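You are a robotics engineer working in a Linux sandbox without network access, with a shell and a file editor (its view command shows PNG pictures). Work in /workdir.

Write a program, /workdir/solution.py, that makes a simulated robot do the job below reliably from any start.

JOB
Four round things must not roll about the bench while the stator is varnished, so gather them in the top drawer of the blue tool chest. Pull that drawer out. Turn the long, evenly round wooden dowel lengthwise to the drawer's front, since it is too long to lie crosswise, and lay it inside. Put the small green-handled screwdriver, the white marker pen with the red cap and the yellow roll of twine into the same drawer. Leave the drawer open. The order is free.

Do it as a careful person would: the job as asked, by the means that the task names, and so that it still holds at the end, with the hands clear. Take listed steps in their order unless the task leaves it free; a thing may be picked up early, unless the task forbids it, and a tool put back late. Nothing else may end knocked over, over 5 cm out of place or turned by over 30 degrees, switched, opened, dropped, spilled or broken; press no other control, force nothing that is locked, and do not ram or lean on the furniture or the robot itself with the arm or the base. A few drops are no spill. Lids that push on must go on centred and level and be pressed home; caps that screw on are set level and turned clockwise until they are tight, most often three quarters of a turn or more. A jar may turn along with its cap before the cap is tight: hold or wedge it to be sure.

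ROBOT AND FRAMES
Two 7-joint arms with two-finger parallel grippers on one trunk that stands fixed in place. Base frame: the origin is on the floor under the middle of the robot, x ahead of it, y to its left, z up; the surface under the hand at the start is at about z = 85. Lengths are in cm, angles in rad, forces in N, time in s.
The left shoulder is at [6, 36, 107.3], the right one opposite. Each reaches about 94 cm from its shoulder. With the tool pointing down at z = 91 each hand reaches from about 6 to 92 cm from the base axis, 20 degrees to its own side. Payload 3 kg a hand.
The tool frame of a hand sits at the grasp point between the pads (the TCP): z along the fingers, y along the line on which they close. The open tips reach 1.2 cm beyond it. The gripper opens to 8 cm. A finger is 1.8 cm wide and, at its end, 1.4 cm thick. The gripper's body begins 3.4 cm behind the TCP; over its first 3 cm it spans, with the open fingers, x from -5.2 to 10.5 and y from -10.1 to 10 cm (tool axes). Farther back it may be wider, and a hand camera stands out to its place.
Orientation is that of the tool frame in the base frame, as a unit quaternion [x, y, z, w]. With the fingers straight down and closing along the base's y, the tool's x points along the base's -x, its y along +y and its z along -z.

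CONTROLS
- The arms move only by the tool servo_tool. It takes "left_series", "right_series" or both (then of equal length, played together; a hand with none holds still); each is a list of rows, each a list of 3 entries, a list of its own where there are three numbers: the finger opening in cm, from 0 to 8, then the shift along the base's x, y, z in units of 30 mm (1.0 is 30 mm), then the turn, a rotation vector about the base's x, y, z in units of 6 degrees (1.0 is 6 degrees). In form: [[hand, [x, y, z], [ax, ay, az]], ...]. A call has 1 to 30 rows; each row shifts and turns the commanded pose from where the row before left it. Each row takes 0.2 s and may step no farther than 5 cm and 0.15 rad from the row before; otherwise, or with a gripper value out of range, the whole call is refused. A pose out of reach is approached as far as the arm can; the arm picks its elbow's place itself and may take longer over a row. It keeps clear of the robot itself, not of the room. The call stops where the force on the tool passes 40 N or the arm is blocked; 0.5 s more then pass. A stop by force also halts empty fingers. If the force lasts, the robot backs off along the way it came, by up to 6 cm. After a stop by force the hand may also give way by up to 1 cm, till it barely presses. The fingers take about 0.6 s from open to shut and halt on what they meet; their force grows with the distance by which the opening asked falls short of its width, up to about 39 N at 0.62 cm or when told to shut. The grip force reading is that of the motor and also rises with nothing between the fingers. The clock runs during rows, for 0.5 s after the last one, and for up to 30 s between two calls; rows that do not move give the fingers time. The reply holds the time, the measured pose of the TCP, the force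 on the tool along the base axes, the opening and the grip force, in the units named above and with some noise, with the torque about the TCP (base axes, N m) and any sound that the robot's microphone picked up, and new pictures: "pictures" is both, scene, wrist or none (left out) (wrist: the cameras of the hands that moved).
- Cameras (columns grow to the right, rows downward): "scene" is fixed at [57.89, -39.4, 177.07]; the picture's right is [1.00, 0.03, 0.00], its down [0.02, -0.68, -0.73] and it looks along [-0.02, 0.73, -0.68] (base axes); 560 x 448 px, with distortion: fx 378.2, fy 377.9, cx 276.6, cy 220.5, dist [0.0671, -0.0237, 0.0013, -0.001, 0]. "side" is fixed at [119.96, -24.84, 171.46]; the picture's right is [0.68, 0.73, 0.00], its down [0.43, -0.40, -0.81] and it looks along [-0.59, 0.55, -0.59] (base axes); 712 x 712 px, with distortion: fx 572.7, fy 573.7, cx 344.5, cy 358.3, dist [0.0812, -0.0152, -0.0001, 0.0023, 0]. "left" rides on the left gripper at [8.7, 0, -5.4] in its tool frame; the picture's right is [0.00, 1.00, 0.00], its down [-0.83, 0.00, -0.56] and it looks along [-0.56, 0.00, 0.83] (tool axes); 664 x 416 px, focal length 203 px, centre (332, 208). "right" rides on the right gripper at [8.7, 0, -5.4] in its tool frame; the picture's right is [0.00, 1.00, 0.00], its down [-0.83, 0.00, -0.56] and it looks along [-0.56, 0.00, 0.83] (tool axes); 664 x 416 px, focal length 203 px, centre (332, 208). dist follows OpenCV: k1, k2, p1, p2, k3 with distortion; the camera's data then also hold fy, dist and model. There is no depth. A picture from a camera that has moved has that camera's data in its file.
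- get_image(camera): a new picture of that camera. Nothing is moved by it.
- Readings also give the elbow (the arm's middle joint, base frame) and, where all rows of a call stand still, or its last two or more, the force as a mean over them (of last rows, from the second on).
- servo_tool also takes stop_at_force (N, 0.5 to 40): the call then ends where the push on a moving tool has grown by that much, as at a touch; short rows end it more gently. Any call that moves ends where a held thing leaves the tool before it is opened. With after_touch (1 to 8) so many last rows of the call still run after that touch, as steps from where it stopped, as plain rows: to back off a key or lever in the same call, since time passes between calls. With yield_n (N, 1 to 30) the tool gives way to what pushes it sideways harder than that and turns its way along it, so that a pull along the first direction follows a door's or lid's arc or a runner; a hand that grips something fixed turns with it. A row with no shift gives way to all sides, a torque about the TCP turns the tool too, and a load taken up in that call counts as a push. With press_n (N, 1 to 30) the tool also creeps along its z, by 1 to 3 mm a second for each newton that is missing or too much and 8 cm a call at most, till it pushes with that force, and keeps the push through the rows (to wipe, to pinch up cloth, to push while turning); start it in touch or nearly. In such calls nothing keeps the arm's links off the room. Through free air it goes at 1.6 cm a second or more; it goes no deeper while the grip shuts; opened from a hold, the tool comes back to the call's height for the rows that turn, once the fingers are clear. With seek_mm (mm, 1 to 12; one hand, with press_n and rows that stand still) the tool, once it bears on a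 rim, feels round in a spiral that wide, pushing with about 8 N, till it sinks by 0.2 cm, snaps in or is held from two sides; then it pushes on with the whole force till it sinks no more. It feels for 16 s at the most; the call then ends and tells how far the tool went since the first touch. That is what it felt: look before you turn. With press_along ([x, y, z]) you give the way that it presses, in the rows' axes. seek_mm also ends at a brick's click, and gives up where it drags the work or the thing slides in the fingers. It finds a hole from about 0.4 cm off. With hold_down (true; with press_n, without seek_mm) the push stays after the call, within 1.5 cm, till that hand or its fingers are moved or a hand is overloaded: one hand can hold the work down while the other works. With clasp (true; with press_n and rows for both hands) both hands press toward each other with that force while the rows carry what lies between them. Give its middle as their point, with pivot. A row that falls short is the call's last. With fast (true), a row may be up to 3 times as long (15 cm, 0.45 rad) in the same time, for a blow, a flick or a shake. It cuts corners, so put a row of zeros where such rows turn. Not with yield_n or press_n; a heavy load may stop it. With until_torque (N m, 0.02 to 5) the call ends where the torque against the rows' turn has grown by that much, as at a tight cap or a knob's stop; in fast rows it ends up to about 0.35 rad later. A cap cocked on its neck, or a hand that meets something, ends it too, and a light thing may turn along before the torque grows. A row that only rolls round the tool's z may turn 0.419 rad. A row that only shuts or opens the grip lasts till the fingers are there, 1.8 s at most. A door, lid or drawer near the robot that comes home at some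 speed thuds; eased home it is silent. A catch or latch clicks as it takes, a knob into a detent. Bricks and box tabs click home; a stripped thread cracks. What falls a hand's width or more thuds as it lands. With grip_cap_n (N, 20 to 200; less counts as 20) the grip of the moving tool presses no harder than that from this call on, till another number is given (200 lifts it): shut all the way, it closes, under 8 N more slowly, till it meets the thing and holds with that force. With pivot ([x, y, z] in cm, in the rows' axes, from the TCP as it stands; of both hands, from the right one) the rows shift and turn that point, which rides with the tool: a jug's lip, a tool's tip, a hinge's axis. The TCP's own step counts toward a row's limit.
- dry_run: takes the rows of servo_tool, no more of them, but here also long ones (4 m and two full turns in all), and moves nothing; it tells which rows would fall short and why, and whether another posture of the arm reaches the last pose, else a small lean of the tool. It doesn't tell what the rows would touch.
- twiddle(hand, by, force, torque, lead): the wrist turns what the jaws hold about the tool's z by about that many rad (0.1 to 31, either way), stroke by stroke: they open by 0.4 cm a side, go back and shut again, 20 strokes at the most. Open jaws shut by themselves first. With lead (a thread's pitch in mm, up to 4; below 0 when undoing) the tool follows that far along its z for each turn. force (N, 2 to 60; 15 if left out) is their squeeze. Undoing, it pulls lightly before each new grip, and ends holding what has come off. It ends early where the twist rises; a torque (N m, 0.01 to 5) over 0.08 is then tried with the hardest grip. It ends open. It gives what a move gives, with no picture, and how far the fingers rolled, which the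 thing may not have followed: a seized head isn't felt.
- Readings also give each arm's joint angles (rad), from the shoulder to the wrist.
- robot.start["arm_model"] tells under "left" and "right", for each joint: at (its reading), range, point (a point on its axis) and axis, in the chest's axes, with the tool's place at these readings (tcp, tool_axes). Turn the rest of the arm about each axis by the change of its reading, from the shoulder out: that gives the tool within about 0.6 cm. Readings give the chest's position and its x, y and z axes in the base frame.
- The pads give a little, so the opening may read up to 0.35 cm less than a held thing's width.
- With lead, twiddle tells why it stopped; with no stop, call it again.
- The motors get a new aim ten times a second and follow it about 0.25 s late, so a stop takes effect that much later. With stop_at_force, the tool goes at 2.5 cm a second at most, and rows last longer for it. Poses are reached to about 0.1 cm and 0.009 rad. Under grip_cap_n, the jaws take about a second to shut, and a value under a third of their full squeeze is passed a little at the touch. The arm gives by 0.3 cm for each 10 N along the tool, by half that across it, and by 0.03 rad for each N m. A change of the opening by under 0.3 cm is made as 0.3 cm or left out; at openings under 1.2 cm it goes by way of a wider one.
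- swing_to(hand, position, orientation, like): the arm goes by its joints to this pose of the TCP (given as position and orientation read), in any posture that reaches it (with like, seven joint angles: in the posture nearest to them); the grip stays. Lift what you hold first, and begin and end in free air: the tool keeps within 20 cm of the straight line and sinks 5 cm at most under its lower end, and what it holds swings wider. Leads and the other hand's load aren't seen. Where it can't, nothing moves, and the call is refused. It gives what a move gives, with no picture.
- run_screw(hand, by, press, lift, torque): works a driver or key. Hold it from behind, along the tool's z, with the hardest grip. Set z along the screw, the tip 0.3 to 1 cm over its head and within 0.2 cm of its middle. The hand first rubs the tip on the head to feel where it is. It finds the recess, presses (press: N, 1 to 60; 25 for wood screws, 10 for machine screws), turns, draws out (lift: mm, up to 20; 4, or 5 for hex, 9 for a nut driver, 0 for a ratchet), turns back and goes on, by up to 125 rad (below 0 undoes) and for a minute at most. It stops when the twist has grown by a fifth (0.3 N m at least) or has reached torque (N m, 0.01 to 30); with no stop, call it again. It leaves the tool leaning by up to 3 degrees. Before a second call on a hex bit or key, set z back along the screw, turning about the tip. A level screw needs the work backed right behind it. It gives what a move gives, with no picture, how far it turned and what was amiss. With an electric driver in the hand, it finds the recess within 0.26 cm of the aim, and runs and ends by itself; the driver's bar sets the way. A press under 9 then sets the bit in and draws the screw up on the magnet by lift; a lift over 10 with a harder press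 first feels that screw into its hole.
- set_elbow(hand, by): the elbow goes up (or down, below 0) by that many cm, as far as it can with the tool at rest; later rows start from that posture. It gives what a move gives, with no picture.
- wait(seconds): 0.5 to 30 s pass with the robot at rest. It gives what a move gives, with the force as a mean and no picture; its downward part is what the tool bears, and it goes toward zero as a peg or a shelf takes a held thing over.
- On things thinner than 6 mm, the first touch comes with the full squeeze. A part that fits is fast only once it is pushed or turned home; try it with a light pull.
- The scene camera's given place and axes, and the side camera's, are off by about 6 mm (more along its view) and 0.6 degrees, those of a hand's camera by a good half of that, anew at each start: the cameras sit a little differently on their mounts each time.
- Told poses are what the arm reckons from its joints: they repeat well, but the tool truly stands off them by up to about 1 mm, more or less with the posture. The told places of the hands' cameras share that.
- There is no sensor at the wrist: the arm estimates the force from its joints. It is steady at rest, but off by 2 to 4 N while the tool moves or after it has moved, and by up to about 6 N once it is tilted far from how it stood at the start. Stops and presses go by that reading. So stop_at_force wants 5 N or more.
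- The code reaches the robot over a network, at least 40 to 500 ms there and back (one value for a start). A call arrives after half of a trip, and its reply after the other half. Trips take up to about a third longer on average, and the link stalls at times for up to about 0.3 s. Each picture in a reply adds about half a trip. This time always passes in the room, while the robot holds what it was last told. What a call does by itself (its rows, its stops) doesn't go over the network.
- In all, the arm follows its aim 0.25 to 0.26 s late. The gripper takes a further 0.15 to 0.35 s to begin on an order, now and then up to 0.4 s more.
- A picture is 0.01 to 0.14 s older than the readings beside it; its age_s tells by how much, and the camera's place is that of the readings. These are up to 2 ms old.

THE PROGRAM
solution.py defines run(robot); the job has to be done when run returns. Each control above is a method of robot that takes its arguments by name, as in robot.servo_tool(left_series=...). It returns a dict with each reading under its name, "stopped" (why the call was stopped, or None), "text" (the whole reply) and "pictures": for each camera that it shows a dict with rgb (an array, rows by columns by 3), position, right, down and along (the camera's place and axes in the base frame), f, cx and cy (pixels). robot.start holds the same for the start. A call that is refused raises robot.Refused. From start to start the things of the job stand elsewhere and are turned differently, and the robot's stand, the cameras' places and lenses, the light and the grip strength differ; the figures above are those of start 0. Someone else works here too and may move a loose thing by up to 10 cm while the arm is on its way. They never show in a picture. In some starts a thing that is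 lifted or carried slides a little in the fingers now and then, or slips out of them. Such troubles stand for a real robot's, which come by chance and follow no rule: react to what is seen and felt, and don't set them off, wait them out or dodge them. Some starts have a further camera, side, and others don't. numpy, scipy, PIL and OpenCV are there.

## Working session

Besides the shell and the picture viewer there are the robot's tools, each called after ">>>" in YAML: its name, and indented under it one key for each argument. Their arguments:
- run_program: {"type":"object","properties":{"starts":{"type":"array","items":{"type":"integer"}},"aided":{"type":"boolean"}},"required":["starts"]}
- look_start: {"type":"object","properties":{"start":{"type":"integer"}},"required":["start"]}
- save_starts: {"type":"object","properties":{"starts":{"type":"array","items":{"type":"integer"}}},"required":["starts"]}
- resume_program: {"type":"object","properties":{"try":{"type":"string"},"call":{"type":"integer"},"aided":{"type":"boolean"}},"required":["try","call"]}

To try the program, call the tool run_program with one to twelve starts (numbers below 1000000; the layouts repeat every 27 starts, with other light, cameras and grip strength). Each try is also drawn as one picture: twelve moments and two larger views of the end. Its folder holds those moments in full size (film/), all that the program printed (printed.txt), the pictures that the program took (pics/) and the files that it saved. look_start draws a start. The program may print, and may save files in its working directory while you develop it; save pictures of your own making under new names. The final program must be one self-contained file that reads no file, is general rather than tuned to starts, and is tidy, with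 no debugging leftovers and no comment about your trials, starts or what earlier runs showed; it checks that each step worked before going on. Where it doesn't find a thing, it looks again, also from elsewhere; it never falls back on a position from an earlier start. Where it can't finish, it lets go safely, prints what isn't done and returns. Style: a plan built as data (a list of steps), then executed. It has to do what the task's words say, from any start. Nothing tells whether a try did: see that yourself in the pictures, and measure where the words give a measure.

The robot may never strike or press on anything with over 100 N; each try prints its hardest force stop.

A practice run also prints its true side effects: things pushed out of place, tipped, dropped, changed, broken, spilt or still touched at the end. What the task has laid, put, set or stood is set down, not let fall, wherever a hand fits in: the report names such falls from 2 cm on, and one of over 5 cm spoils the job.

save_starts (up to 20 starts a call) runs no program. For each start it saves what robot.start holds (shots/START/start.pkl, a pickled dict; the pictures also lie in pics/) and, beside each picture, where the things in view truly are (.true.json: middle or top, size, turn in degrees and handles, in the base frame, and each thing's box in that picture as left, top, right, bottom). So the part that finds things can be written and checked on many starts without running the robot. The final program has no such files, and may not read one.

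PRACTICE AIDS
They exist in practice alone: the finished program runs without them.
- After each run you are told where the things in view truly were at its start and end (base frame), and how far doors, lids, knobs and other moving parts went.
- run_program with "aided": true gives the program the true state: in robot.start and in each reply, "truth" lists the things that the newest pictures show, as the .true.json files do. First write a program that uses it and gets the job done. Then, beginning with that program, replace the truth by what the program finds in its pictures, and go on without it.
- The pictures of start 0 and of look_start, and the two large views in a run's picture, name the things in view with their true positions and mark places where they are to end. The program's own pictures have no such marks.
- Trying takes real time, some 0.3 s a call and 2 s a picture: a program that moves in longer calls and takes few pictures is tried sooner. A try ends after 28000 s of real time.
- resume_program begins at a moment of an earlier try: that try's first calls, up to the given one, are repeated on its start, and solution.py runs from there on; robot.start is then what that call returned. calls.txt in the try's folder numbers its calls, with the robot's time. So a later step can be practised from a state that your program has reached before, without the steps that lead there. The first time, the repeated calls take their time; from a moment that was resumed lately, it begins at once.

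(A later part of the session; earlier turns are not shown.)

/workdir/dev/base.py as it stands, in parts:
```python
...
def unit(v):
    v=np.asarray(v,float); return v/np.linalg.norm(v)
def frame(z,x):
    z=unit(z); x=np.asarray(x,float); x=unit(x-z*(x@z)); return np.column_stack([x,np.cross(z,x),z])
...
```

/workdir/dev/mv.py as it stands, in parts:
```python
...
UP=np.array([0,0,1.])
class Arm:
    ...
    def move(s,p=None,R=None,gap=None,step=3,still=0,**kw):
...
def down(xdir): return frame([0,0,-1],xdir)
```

View /workdir/runs/003_start0/film.png

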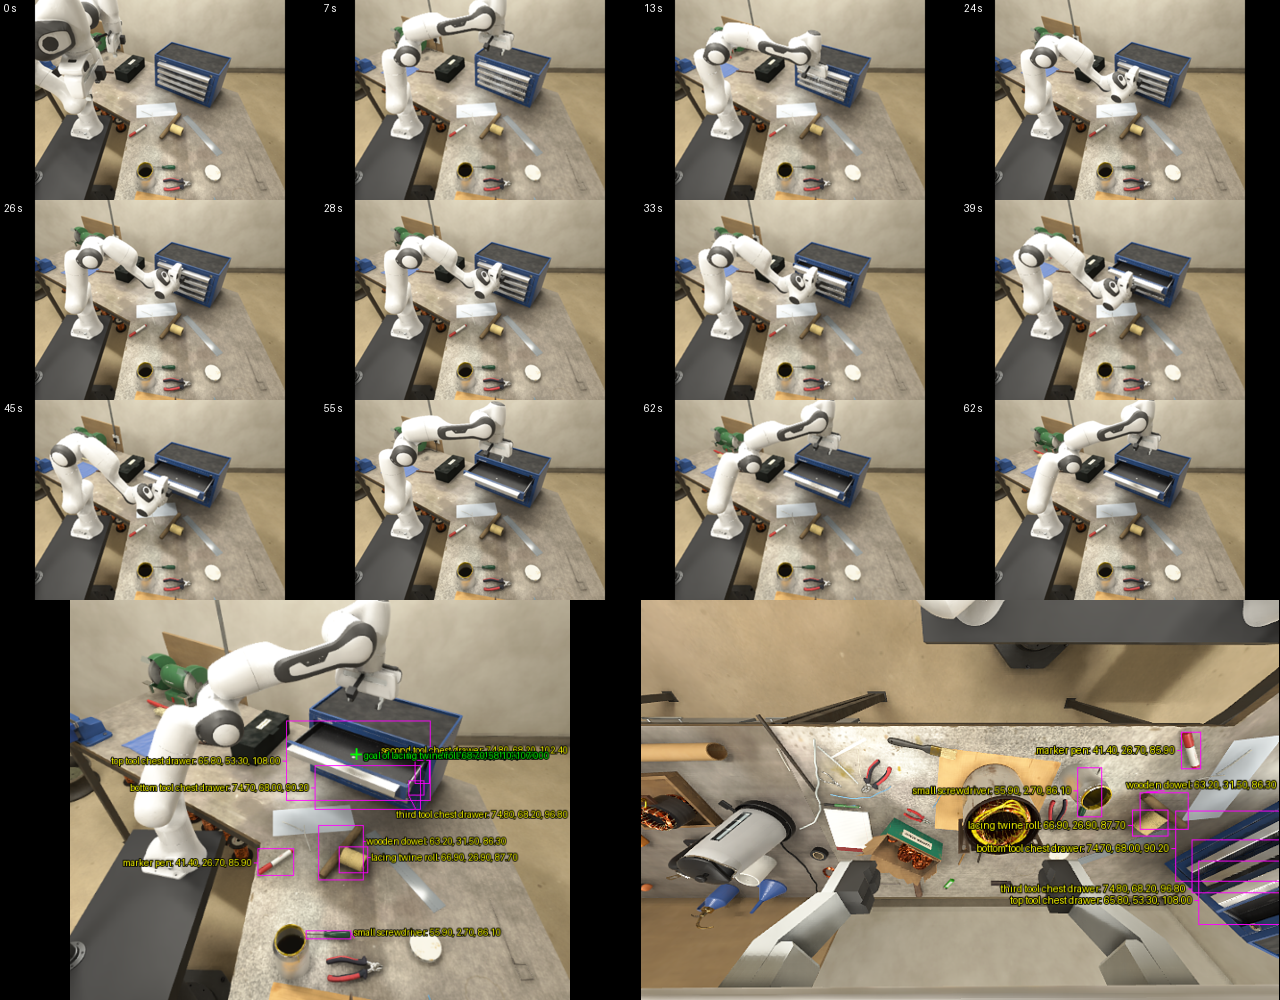

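```bash
cd /workdir/runs/003_start0; ls . pics film | tr '\n' ' '; echo; grep -E "^(pre|at|shut|pull|v[0-9])" printed.txt | cut -c1-150; grep -A1 "inside" pics/*left.true.json | tail -1 | cut -c1-1500
```

```text
.: calls.txt film film.png pics printed.txt solution.py  film: 00_0s.png 01_7s.png 02_13s.png 03_24s.png 04_26s.png 05_28s.png 06_33s.png 07_39s.png 08_45s.png 09_55s.png 10_62s.png 11_62s.png  pics: 000_left.json 000_left.png 000_right.json 000_right.png 000_scene.json 000_scene.png 000_side.json 000_side.png 002_left.json 002_left.png 004_left.json 004_left.png 005_left.json 005_left.png 006_left.json 006_left.png 008_left.json 008_left.png 010_left.json 010_left.png 010_scene.json 010_scene.png 011_left.json 011_left.png 011_scene.json 011_scene.png 012_left.json 012_left.png 012_scene.json 012_scene.png 013_left.json 013_left.png 013_scene.json 013_scene.png 027_left.json 027_left.png 027_scene.json 027_scene.png 030_left.json 030_left.png 030_scene.json 030_scene.png 031_left.json 031_left.png 032_left.json 032_left.png 033_left.json 033_left.png 
v1 t 6.7 p [ 63.6   49.82 131.29] z [ 0. -0. -1.] F [-1.1  0.8 -0.2] gap 7.99 0.1 q [-0.17  0.2  -0.08  1.19  0.02  1.76  0.79] stop None
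v2 t 8.9 p [ 70.56  45.6  131.18] z [ 0.  0. -1.] F [-0.3  0.  -1.6] gap 7.99 0.1 q [-0.13  0.64 -0.05  0.49  0.03  2.02  0.87] stop None
v3 t 11.2 p [ 53.39  55.95 131.17] z [ 0.  0. -1.] F [ 0.2 -0.7 -0.8] gap 7.99 0.0 q [-0.24 -0.1  -0.15  1.56 -0.01  1.68  0.64] stop None
v4 t 13.4 p [ 62.63  48.07 114.3 ] z [-0.  0. -1.] F [ 0.8  0.5 -0.1] gap 7.99 0.1 q [-0.15  0.06 -0.06  1.81  0.    1.28  0.82] stop None
v5 t 15.7 p [ 78.02  38.68 114.15] z [-0.  0. -1.] F [-0.4 -1.2  0.6] gap 7.99 0.0 q [-0.04  0.59  0.    1.04 -0.    1.51  1.  ] stop None
pre t 22.4 p [ 63.58  49.77 109.1 ] z [ 0.51  0.86 -0.  ] F [-1.2 -0.2  2.2] gap 4.5 0.1 q [ 0.01  0.06  0.02  2.33 -1.96  1.23  0.89] stop None
pre2 t 23.8 p [ 67.89  56.59 109.24] z [0.52 0.86 0.  ] F [-1.1 -0.7  1.3] gap 4.5 0.0 q [-0.07  0.17 -0.06  2.17 -2.07  1.11  0.9 ] stop None
at t 26.1 p [ 69.94  60.   109.16] z [0.52 0.86 0.  ] F [-2.5  0.1 -0.4] gap 4.5 0.1 q [-0.11  0.24 -0.09  2.08 -2.11  1.04  0.9 ] stop None
shut t 27.9 p [ 69.94  59.96 109.55] z [0.52 0.86 0.01] F [-3.6 -0.7  6.9] gap 2.39 38.9 q [-0.1   0.24 -0.09  2.07 -2.11  1.05  0.9 ] stop None
pull t 29.9 p [ 68.97  58.43 109.59] z [0.52 0.86 0.01] F [2.7 2.5 7.8] gap 2.39 39.0 q [-0.09  0.21 -0.07  2.12 -2.09  1.08  0.9 ] stop None
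pull t 31.7 p [ 67.94  56.71 109.58] z [0.52 0.86 0.01] F [0.7 1.8 8.7] gap 2.39 38.9 q [-0.07  0.17 -0.06  2.17 -2.07  1.11  0.9 ] stop None
pull t 33.5 p [ 66.89  54.97 109.59] z [0.52 0.86 0.01] F [1.5 1.9 8.1] gap 2.39 38.7 q [-0.04  0.14 -0.04  2.21 -2.05  1.14  0.89] stop None
pull t 35.3 p [ 65.81  53.19 109.59] z [0.52 0.86 0.01] F [0.8 2.6 8.3] gap 2.39 38.9 q [-0.02  0.11 -0.03  2.26 -2.02  1.17  0.89] stop None
pull t 37.1 p [ 64.81  51.53 109.59] z [0.52 0.86 0.01] F [-0.7  2.4 10.5] gap 2.39 39.6 q [-0.01  0.08 -0.01  2.29 -2.    1.2   0.89] stop None
pull t 39.2 p [ 63.74  49.81 109.59] z [0.52 0.86 0.01] F [ 1.3  2.2 10.8] gap 2.39 39.2 q [ 0.02  0.05  0.01  2.33 -1.97  1.23  0.88] stop None
pull t 41.2 p [ 62.71  48.08 109.6 ] z [0.52 0.86 0.01] F [ 0.9  3.6 10.6] gap 2.39 38.8 q [ 0.04  0.03  0.03  2.37 -1.94  1.26  0.88] stop None
pull t 43.2 p [ 61.69  46.37 109.6 ] z [0.52 0.86 0.01] F [ 4.   2.3 11.2] gap 2.39 39.1 q [ 0.06  0.    0.05  2.4  -1.9   1.29  0.88] stop None
pull t 45.2 p [ 60.85  45.03 109.6 ] z [0.52 0.86 0.01] F [11.1  7.6 10.3] gap 2.39 39.3 q [ 0.08 -0.02  0.07  2.42 -1.87  1.32  0.87] stop None
pull t 46.7 p [ 60.85  45.03 109.6 ] z [0.51 0.86 0.01] F [ 3.   2.  -1.3] gap 2.39 39.5 q [ 0.08 -0.01  0.07  2.42 -1.87  1.32  0.87] stop stopped in
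v6 t 55.5 p [ 63.66  49.7  127.19] z [ 0.  0. -1.] F [-0.2 -0.2 -0.2] gap 7.99 0.0 q [-0.06  0.14 -0.2   1.37  0.03  1.63  0.77] stop None
v7 t 57.5 p [ 74.01  43.43 127.1 ] z [ 0.  0. -1.] F [-0.5  0.  -0.9] gap 7.99 0.1 q [-0.07  0.73 -0.13  0.45  0.09  1.96  0.9 ] stop None
v8 t 60.2 p [ 53.31  55.99 127.24] z [ 0.  0. -1.] F [-0.4 -1.2 -0.9] gap 7.99 0.1 q [-0.2  -0.13 -0.18  1.7  -0.02  1.57  0.65] stop None
v9 t 62.2 p [ 68.93  58.28 127.26] z [-0.01 -0.   -1.  ] F [-1.  -1.7 -1.1] gap 7.99 0.0 q [-0.24  0.52 -0.18  0.81  0.09  1.82  0.66] stop Nonegrep: pics/*left.true.json: No such file or directory
```

```bash
cd /workdir; cat > dev/tile.py <<'E'
import sys,cv2,numpy as np,os
out=sys.argv[1]; cols=int(sys.argv[2]); sc=float(sys.argv[3]); ims=[]
for f in sys.argv[4:]:
    im=cv2.imread(f); im=cv2.resize(im,None,fx=sc,fy=sc,interpolation=cv2.INTER_CUBIC if sc>1 else cv2.INTER_AREA); cv2.putText(im,'/'.join(f.split('/')[-3::2])[:-4],(5,16),0,0.5,(0,255,255),1); ims.append(im)
H=max(i.shape[0] for i in ims);W=max(i.shape[1] for i in ims)
rows=(len(ims)+cols-1)//cols
M=np.zeros((rows*H,cols*W,3),np.uint8)
for k,im in enumerate(ims): M[k//cols*H:k//cols*H+im.shape[0],k%cols*W:k%cols*W+im.shape[1]]=im
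cv2.imwrite(out,M)
E
P=runs/003_start0/pics; python3 dev/tile.py view/a.png 2 1.2 $P/002_left.png $P/006_left.png $P/010_left.png $P/012_left.png $P/030_left.png $P/033_left.png
```

```text
(no output)
```

View /workdir/view/a.png

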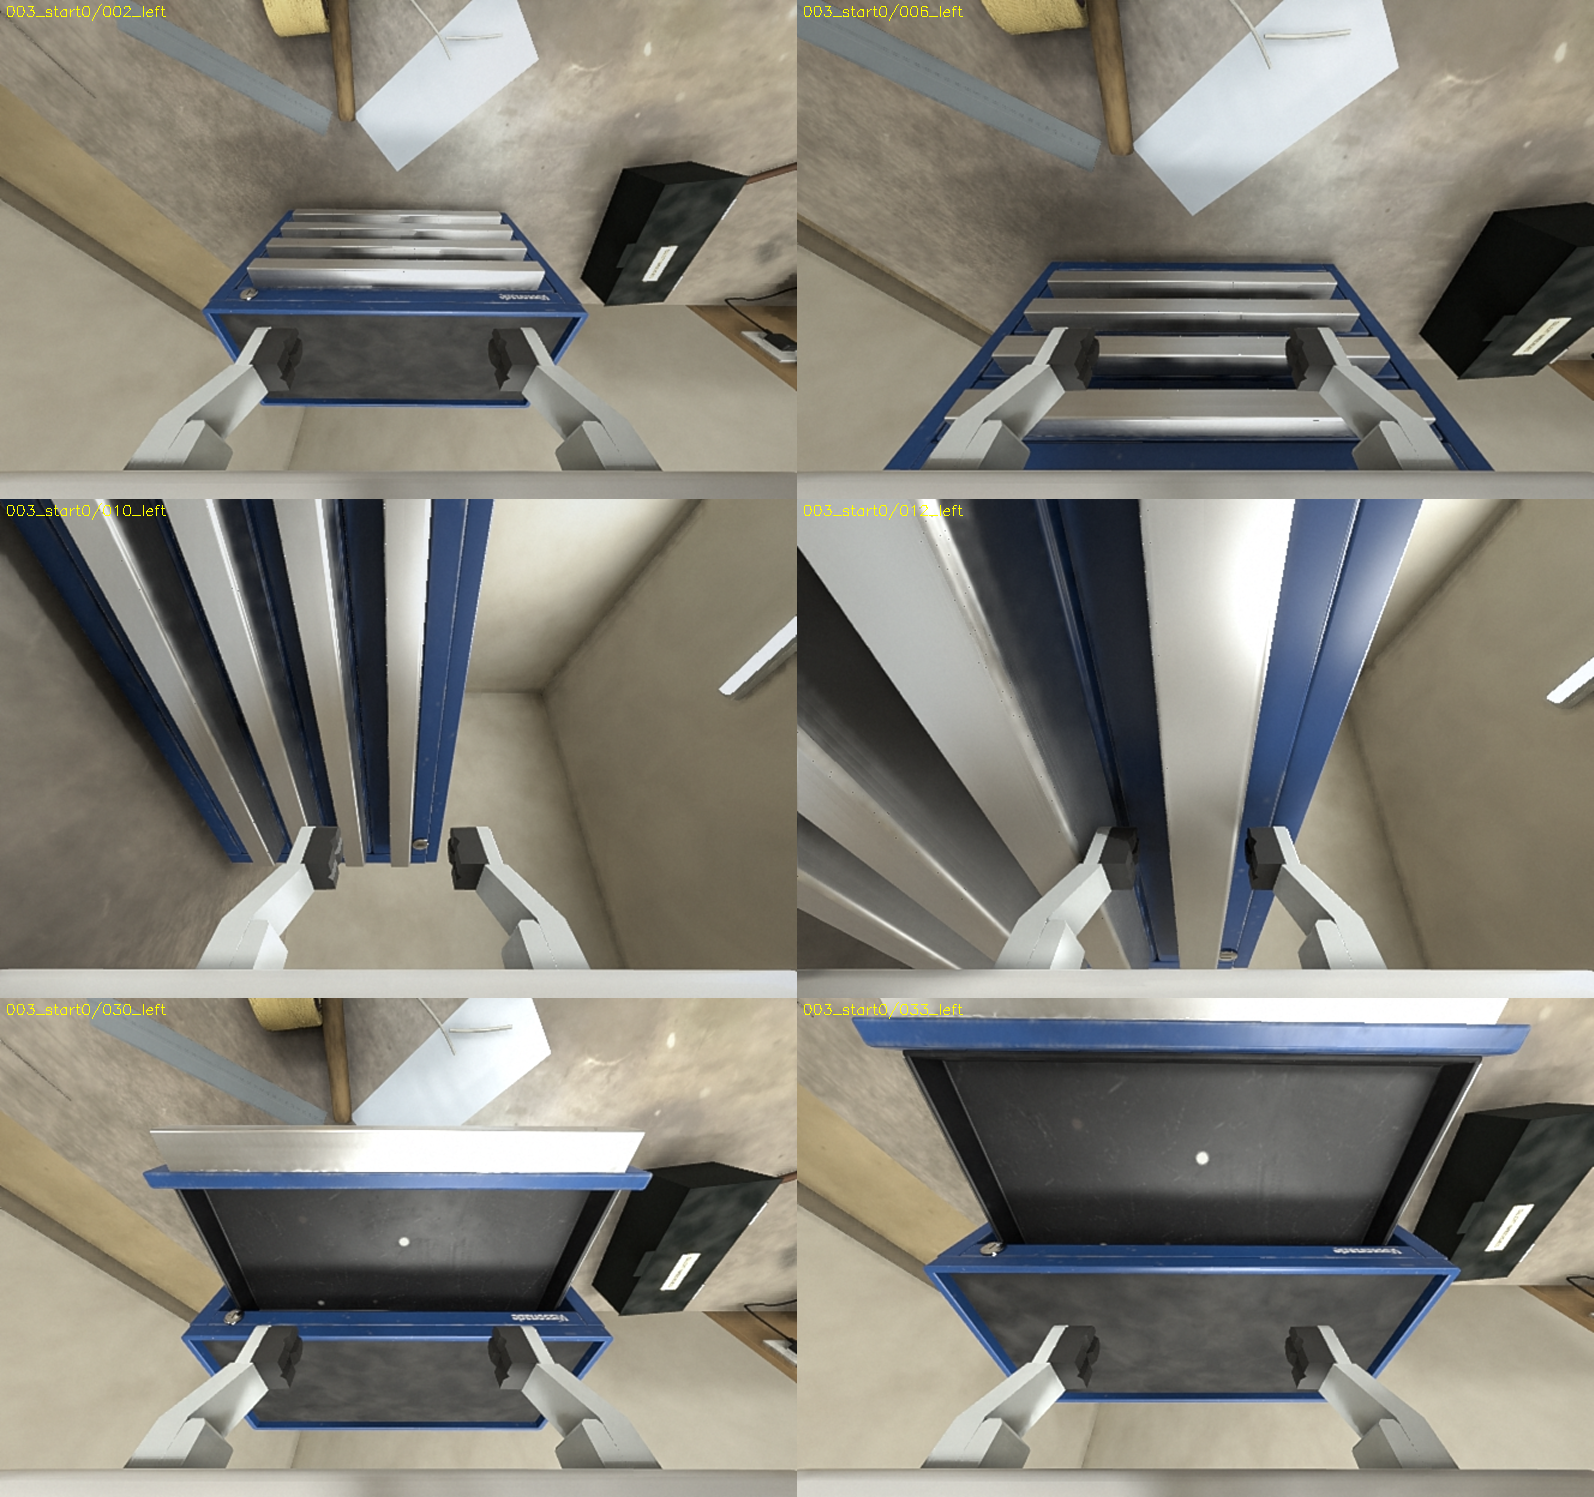

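```bash
cd /workdir/dev; cat > camio.py <<'E'
import json,cv2,numpy as np
def load(path):
    d=json.load(open(path[:-4]+'.json'))
    for k in ('position','right','down','along'): d[k]=np.array(d[k],float)
    d['rgb']=cv2.imread(path)[:,:,::-1].copy(); return d
def ray(c,u,v):
    r=c['along']+c['right']*(u-c['cx'])/c['f']+c['down']*(v-c['cy'])/c['f']; return r/np.linalg.norm(r)
def tri(obs):
    A=np.zeros((3,3));b=np.zeros(3)
    for c,u,v in obs:
        r=ray(c,u,v);M=np.eye(3)-np.outer(r,r);A+=M;b+=M@c['position']
    return np.linalg.solve(A,b)
E
cat > t2.py <<'E'
from camio import *
np.set_printoptions(precision=2,suppress=True)
P='../runs/003_start0/pics/%03d_left.png'
C={i:load(P%i) for i in (2,6,30,33)}
o=np.array([69.9,60,0]);u=np.array([-.515,-.857,0]);s=np.cross([0,0,1],u)
def T(n,*obs):
    p=tri([(C[i],a/1.2,b/1.2) for i,a,b in obs])-o; print(n,np.array([p@u,p@s,p[2]]))
T('tfl',(2,204,313),(30,182,341),(33,128,273))
T('tfr',(2,587,313),(30,612,341),(33,662,273))
T('tbl',(2,263,405),(30,254,430),(33,221,403))
T('tbr',(2,528,405),(30,545,430),(33,570,403))
T('panel fl',(30,144,173),(33,55,20));T('panel fr',(30,652,176),(33,732,26))
T('panel bl',(30,148,189),(33,65,48));T('panel br',(30,648,191),(33,721,56))
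T('dot',(30,404,243),(33,405,160))
T('bottom l',(2,291,211),(6,1052-797,263));T('bottom r',(2,505,213),(6,1334-797,264))
T('pull l',(2,248,268),(6,944-797,419));T('pull r',(2,545,270),(6,1436-797,422))
def onz(i,a,b,z):
    r=ray(C[i],a/1.2,b/1.2);p=C[i]['position']+r*(z-C[i]['position'][2])/r[2]-o;return np.array([p@u,p@s,p[2]])
for z in (105.5,106,109.5,110): print(z,onz(33,107,56,z),onz(33,205,246,z),onz(33,149,66,z),onz(33,230,246,z),onz(33,685,62,z),onz(33,645,68,z))
E
python3 t2.py
cat > ex2.py <<'E'
def run(robot):
    L=Arm(robot,'left')
    o=np.array([69.9,60,0]);u=np.array([-.515,-.857,0]);s=np.cross(UP,u)
    def W(a,b,z): return o+a*u+b*s+z*UP
    def say(t):
        p=L.p-o; print(t,np.array([p@u,p@s,p[2]]),'F',L.F,L.last['stopped'])
    def probe(t,a,b,z0,z1,R):
        L.move(W(a,b,120),R,gap=0); L.move(W(a,b,z0),R); L.move(W(a,b,z1),R,step=0.2,stop_at_force=5,pictures='both'); say(t); L.move(W(a,b,120),R)
    Rl=down(-s)
    probe('chest top rim',-3.6,0,118,113,down(u))
    probe('panel top',13.8,0,114,109,down(u))
    probe('floor, y along drawer axis',8.5,0,111,104,Rl)
    L.move(W(8,0,120),down(u))
    probe('floor, y along front',4,0,111,104,down(u))
    probe('floor, y along front',7,0,111,104,down(u))
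E
cat base.py mv.py ex2.py > ../solution.py; tail -3 ../runs/003_start0/calls.txt | cut -c1-200
```

```text
tfl [ -3.65  24.8  115.22]
tfr [ -3.58 -24.42 115.21]
tbl [-22.09  21.72 117.9 ]
tbr [-23.47 -22.28 117.3 ]
panel fl [ 14.26  22.72 110.57]
panel fr [ 14.01 -22.19 111.11]
panel bl [ 12.81  23.09 110.66]
panel br [ 12.49 -23.06 110.69]
dot [  4.43  -0.74 106.99]
bottom l [-3.2  24.5  85.75]
bottom r [ -3.54 -24.65  85.48]
pull l [  0.22  20.08 110.92]
pull r [  0.35 -19.61 111.23]
105.5 [ 12.77  25.24 105.5 ] [ -6.94  25.42 105.5 ] [ 12.08  22.   105.5 ] [ -6.94  22.13 105.5 ] [ 12.47 -25.44 105.5 ] [ 12.03 -22.13 105.5 ]
106 [ 12.73  24.77 106.  ] [ -6.61  24.95 106.  ] [ 12.05  21.59 106.  ] [ -6.61  21.72 106.  ] [ 12.44 -24.97 106.  ] [ 12.01 -21.72 106.  ]
109.5 [ 12.47  21.52 109.5 ] [ -4.33  21.67 109.5 ] [ 11.88  18.76 109.5 ] [ -4.33  18.87 109.5 ] [ 12.21 -21.68 109.5 ] [ 11.84 -18.86 109.5 ]
110 [ 12.43  21.05 110.  ] [ -4.   21.2 110. ] [ 11.86  18.35 110.  ] [ -4.01  18.46 110.  ] [ 12.18 -21.21 110.  ] [ 11.82 -18.45 110.  ]
26 57.5 s servo_tool
27 60.2 s servo_tool
28 62.2 s servo_tool
```

```bash
cd /workdir/dev; cat > ex2.py <<'E'
def run(robot):
    L=Arm(robot,'left'); Q=Arm(robot,'right')
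    o=np.array([69.9,60,0]);u=np.array([-.515,-.857,0]);s=np.cross(UP,u)
    def W(a,b,z): return o+a*u+b*s+z*UP
    def say(t):
        p=L.p-o; print(t,np.array([p@u,p@s,p[2]]),'F',L.F,L.last['stopped'])
    def probe(t,a,b,z0,z1,R):
        L.move(W(a,b,120),R,gap=0); L.move(W(a,b,z0),R); L.move(W(a,b,z1),R,step=0.15,stop_at_force=5); say(t); L.move(W(a,b,120),R)
    Rl=down(-s)
    probe('chest top rim',-3.9,0,117.5,114,down(u))
    probe('panel top',13.3,0,113,109,down(u))
    probe('floor, y along drawer axis',8.,0,109.5,104,Rl)
    L.move(W(8,0,109),Rl); L.move(W(3,0,109),Rl,step=0.15,stop_at_force=5); say('body on chest')
    L.move(W(8,0,109),Rl); L.move(W(13,0,109),Rl,step=0.15,stop_at_force=5); say('finger on panel')
    L.move(W(8,0,109),Rl); L.move(W(8,0,120),Rl); L.move(W(8,0,120),down(u)); L.move(W(4,0,109),down(u))
    L.move(W(-2,0,109),step=0.15,stop_at_force=5); say('block on chest')
    L.move(W(5,0,109)); L.move(W(5,-15,109)); L.move(W(5,-23,109),step=0.15,stop_at_force=5); say('finger on side')
    L.move(W(5,-15,109)); L.move(W(5,-15,122))
    Rq=frame([0,.83,-.56],[0,-.56,-.83])
    L.move([45,22,122],down([-1,0,0]),gap=4)
    cam=np.array([45,-8,127.])
    Q.move(cam-Rq@np.array([8.7,0,-5.4]),Rq); Q.say('q')
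    for x in ([-1,0,0],[0,-1,0],[-1,0,0],[0,1,0]):
        L.move([45,22,122],down(x)); L.say('l'); robot.get_image(camera='right')
E
cat base.py mv.py ex2.py > ../solution.py
```

```text
(no output)
```

>>> resume_program:
  try: "003_start0"
  call: 28
  aided: true

```text
start 0: the program ran to its end; ended at 135 s after 36 calls; force stops 1, the hardest at 43 N; side effects: none; picture: runs/004_start0/film.png
truly, at the start (base frame, cm): top tool chest drawer middle [74.8, 68.2, 108.0], slid to 0.0 (shut 0.0, open 17.5); wooden dowel middle [63.2, 31.5, 86.3], turned 58.0 degrees; small screwdriver middle [55.9, 2.7, 86.1], turned -179.0 degrees; marker pen middle [41.4, 26.7, 85.9], turned -136.0 degrees; lacing twine roll middle [66.9, 26.9, 87.7], turned -116.0 degrees
truly, at the end (base frame, cm): top tool chest drawer middle [65.8, 53.3, 108.0], slid to 17.5 (shut 0.0, open 17.5); wooden dowel middle [63.2, 31.5, 86.3], turned 58.0 degrees; top tool chest drawer inside top [68.7, 58.1, 107.0], turned -31.0 degrees; small screwdriver middle [55.9, 2.7, 86.1], turned -179.0 degrees; marker pen middle [41.4, 26.7, 85.9], turned -136.0 degrees; lacing twine roll middle [66.9, 26.9, 87.7], turned -116.0 degrees; sleeving offcut middle [50.9, 37.6, 85.1], turned -77.0 degrees; varnish tin middle [49.9, -4.3, 91.5], turned -90.0 degrees; sleeving offcut middle [45.5, 42.9, 85.3], turned 152.0 degrees; slot insulation sheet middle [52.9, 46.5, 85.0], its own corners [[37.2, 51.0, 85.0], [38.9, 38.0, 85.1], [68.7, 42.0, 85.0], [66.9, 55.0, 85.0]], 100% lying open
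truly, parts that move: top tool chest drawer slides from 0 (shut) to 175 (open) mm: 0 at the start, 0 to 175 on the way, 175 at the end; second tool chest drawer slides from 0 (shut) to 175 (open) mm: 0 at the start, 0 to 0 on the way, 0 at the end; third tool chest drawer slides from 0 (shut) to 175 (open) mm: 0 at the start, 0 to 0 on the way, 0 at the end; bottom tool chest drawer slides from 0 (shut) to 175 (open) mm: 0 at the start, 0 to 0 on the way, 0 at the end; black steel box lid turns from 0 (shut) to 110 (open) degrees: -0 at the start, -0 to -0 on the way, -0 at the end
chest top rim [ -3.82   0.06 116.23] F [-1.4 -0.3  0.1] stopped in row 13 (left hand): the force on the tool changed by as much as was asked; the commanded pose now lies on the row's line, as far along as the tool got
panel top [ 13.23   0.05 112.28] F [ 0.3 -0.2  0. ] stopped in row 9 (left hand): the force on the tool changed by as much as was asked; the commanded pose now lies on the row's line, as far along as the tool got
floor, y along drawer axis [  8.05   0.01 108.22] F [0.  1.  1.7] stopped in row 12 (left hand): the force on the tool changed by as much as was asked; the commanded pose now lies on the row's line, as far along as the tool got
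body on chest [  6.8    0.05 109.12] F [-0.6 -1.6 -0.1] stopped in row 10 (left hand): the force on the tool changed by as much as was asked; the commanded pose now lies on the row's line, as far along as the tool got
finger on panel [ 10.47   0.11 109.08] F [-0.6  1.6  0.1] stopped in row 19 (left hand): the force on the tool changed by as much as was asked; the commanded pose now lies on the row's line, as far along as the tool got
block on chest [  2.02   0.06 108.9 ] F [-1.9 -0.6 -0.2] stopped in row 16 (left hand): the force on the tool changed by as much as was asked; the commanded pose now lies on the row's line, as far along as the tool got
finger on side [  4.93 -19.46 109.08] F [-0.3 -0.5  0.1] stopped in row 30 (left hand): the force on the tool changed by as much as was asked; the commanded pose now lies on the row's line, as far along as the tool got
q t 124.5 p [ 44.93   1.35 131.16] z [ 0.    0.83 -0.56] F [-1.8 -2.9 -0.3] gap 7.99 0.0 q [ 1.91 -0.83 -0.97  2.17 -0.1   0.68 -0.69] stop None
l t 125.3 p [ 45.05  22.04 121.96] z [ 0. -0. -1.] F [ 0. -1. -1.] gap 4.0 0.0 q [ 0.18 -0.46  0.13  2.15  0.06  1.45  0.29] stop None
l t 128.5 p [ 45.06  22.05 121.97] z [ 0. -0. -1.] F [-1.1 -0.8  1.3] gap 4.0 0.0 q [-0.12 -0.49  0.36  2.15  0.17  1.46  1.76] stop None
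l t 131.7 p [ 44.89  22.05 122.01] z [-0.   -0.01 -1.  ] F [-0.4  0.1  0.1] gap 4.0 0.1 q [ 0.18 -0.46  0.13  2.15  0.06  1.45  0.28] stop None
l t 135.0 p [ 45.07  22.01 121.96] z [ 0. -0. -1.] F [-0.8 -1.1  0. ] gap 4.0 0.0 q [ 0.46 -0.46 -0.09  2.15 -0.04  1.44 -1.19] stop None
```

```bash
ls /workdir/runs /workdir/runs/*/pics | tail -20
```

```text
030_scene.json
030_scene.png
031_left.json
031_left.png
032_left.json
032_left.png
033_left.json
033_left.png

/workdir/runs/004_start0/pics:
038_left.json
038_left.png
077_right.json
077_right.png
080_right.json
080_right.png
082_right.json
082_right.png
084_right.json
084_right.png
```

```bash
cd /workdir; python3 - <<'E'
import cv2,numpy as np,sys
sys.path.insert(0,'dev')
from camio import *
ims=[]
for i in (77,80,82,84):
    c=load(f'runs/004_start0/pics/{i:03d}_right.png')
    # ortho view on plane y=22
    xs=np.arange(29,61,0.07); zs=np.arange(158,118,-0.07)
    X,Z=np.meshgrid(xs,zs); P=np.stack([X,0*X+22,Z],-1)-c['position']
    d=P@c['along']; im=cv2.remap(c['rgb'][:,:,::-1],(P@c['right']/d*c['f']+c['cx']).astype('f4'),(P@c['down']/d*c['f']+c['cy']).astype('f4'),cv2.INTER_CUBIC)
    for z in range(0,36,5): y=int((158-122-z)/.07); cv2.line(im,(0,y),(im.shape[1],y),(0,200,0),1); cv2.putText(im,str(z),(2,y-2),0,.4,(0,0,255))
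    for x in range(-15,16,5): y=int((16+x)/.07); cv2.line(im,(y,0),(y,im.shape[0]),(0,200,0),1)
    ims.append(im)
cv2.imwrite('view/a.png',np.hstack(ims))
E
```

```text
(no output)
```

View /workdir/view/a.png

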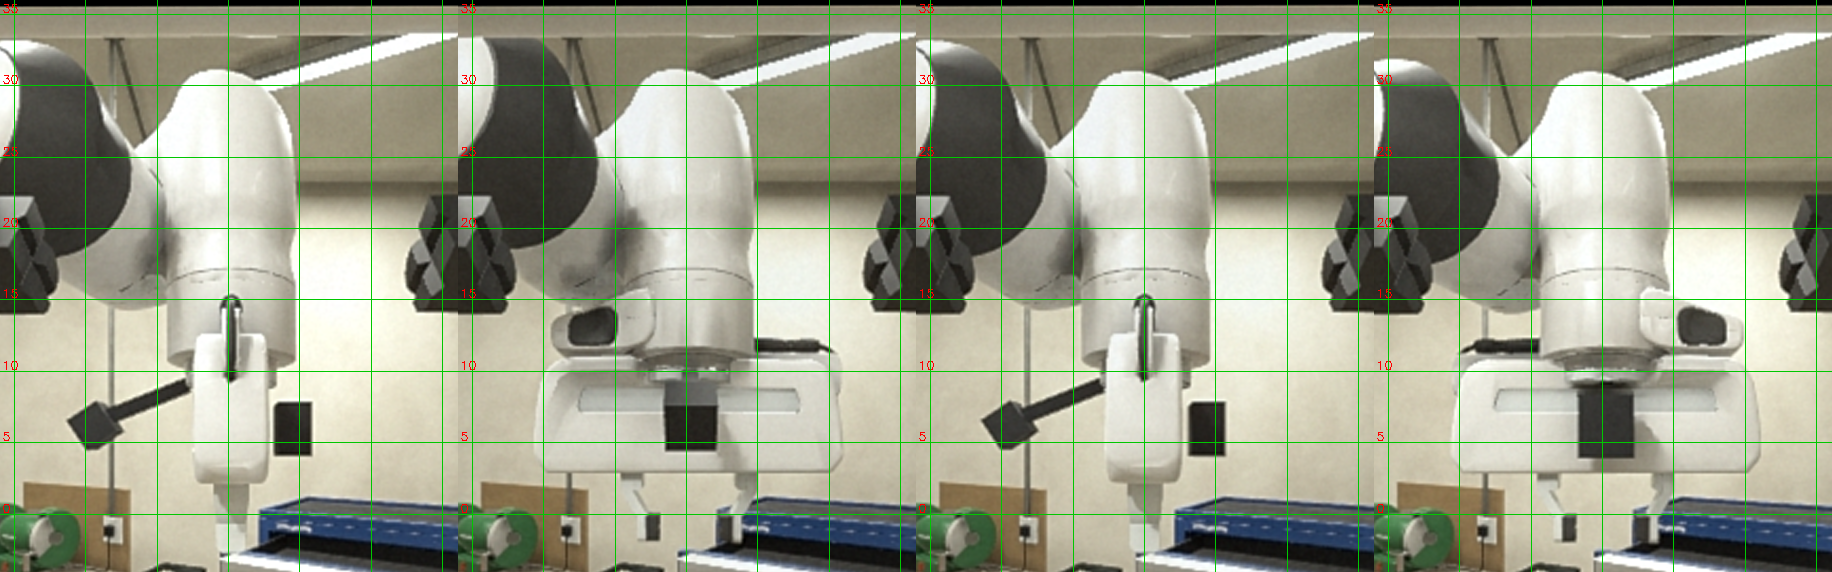

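```bash
cd /workdir/dev; cat > ex3.py <<'E'
def view(az,back):
    a=np.radians(az); f=np.array([np.cos(a),np.sin(a),0]); b=np.radians(back)
    return frame(-UP*np.cos(b)-f*np.sin(b),-f)
def run(robot):
    L=Arm(robot,'left'); Q=Arm(robot,'right')
    tr=robot.start['truth']; T={t['name']:t for t in (tr['things'] if isinstance(tr,dict) else tr)}
    Q.move([20,-58,138],step=4.5); Q.say('park')
    CAM=np.array([8.7,0,-5.4])
    for x,y,az,back in [(28,-18,-25,0),(35,-11,-5,5),(30,-2,-25,15),(39,5,0,10),(34,14,-15,25),(43,21,15,10),(39,31,5,25),(48,36,45,10),(42,45,70,0)]:
        R=view(az,back); p=np.array([x,y,129.])-R@CAM
        L.move(p,R,step=4,pictures='wrist'); L.say('sv %.1f'%np.linalg.norm(p-L.p))
    d=T['top tool chest drawer']; h=np.array(d['handles'][0]); ax=unit(d['axis']); side=np.cross(UP,ax)
    L.move(h+ax*16+UP*12,down(ax),pictures='wrist'); L.say('c')
    for n,t in T.items():
        if 'drawer' in n or 'tin' in n: continue
        c=np.array(t['centre']); 
        L.move([L.p[0],L.p[1],118]); L.move([c[0],c[1],118],down([-1,0,0]))
        L.move([c[0],c[1],max(101,c[2]+14) if c[1]>-10 else 110],pictures='wrist'); L.say(n)
E
cat base.py mv.py ex3.py > ../solution.py
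```

```text
(no output)
```

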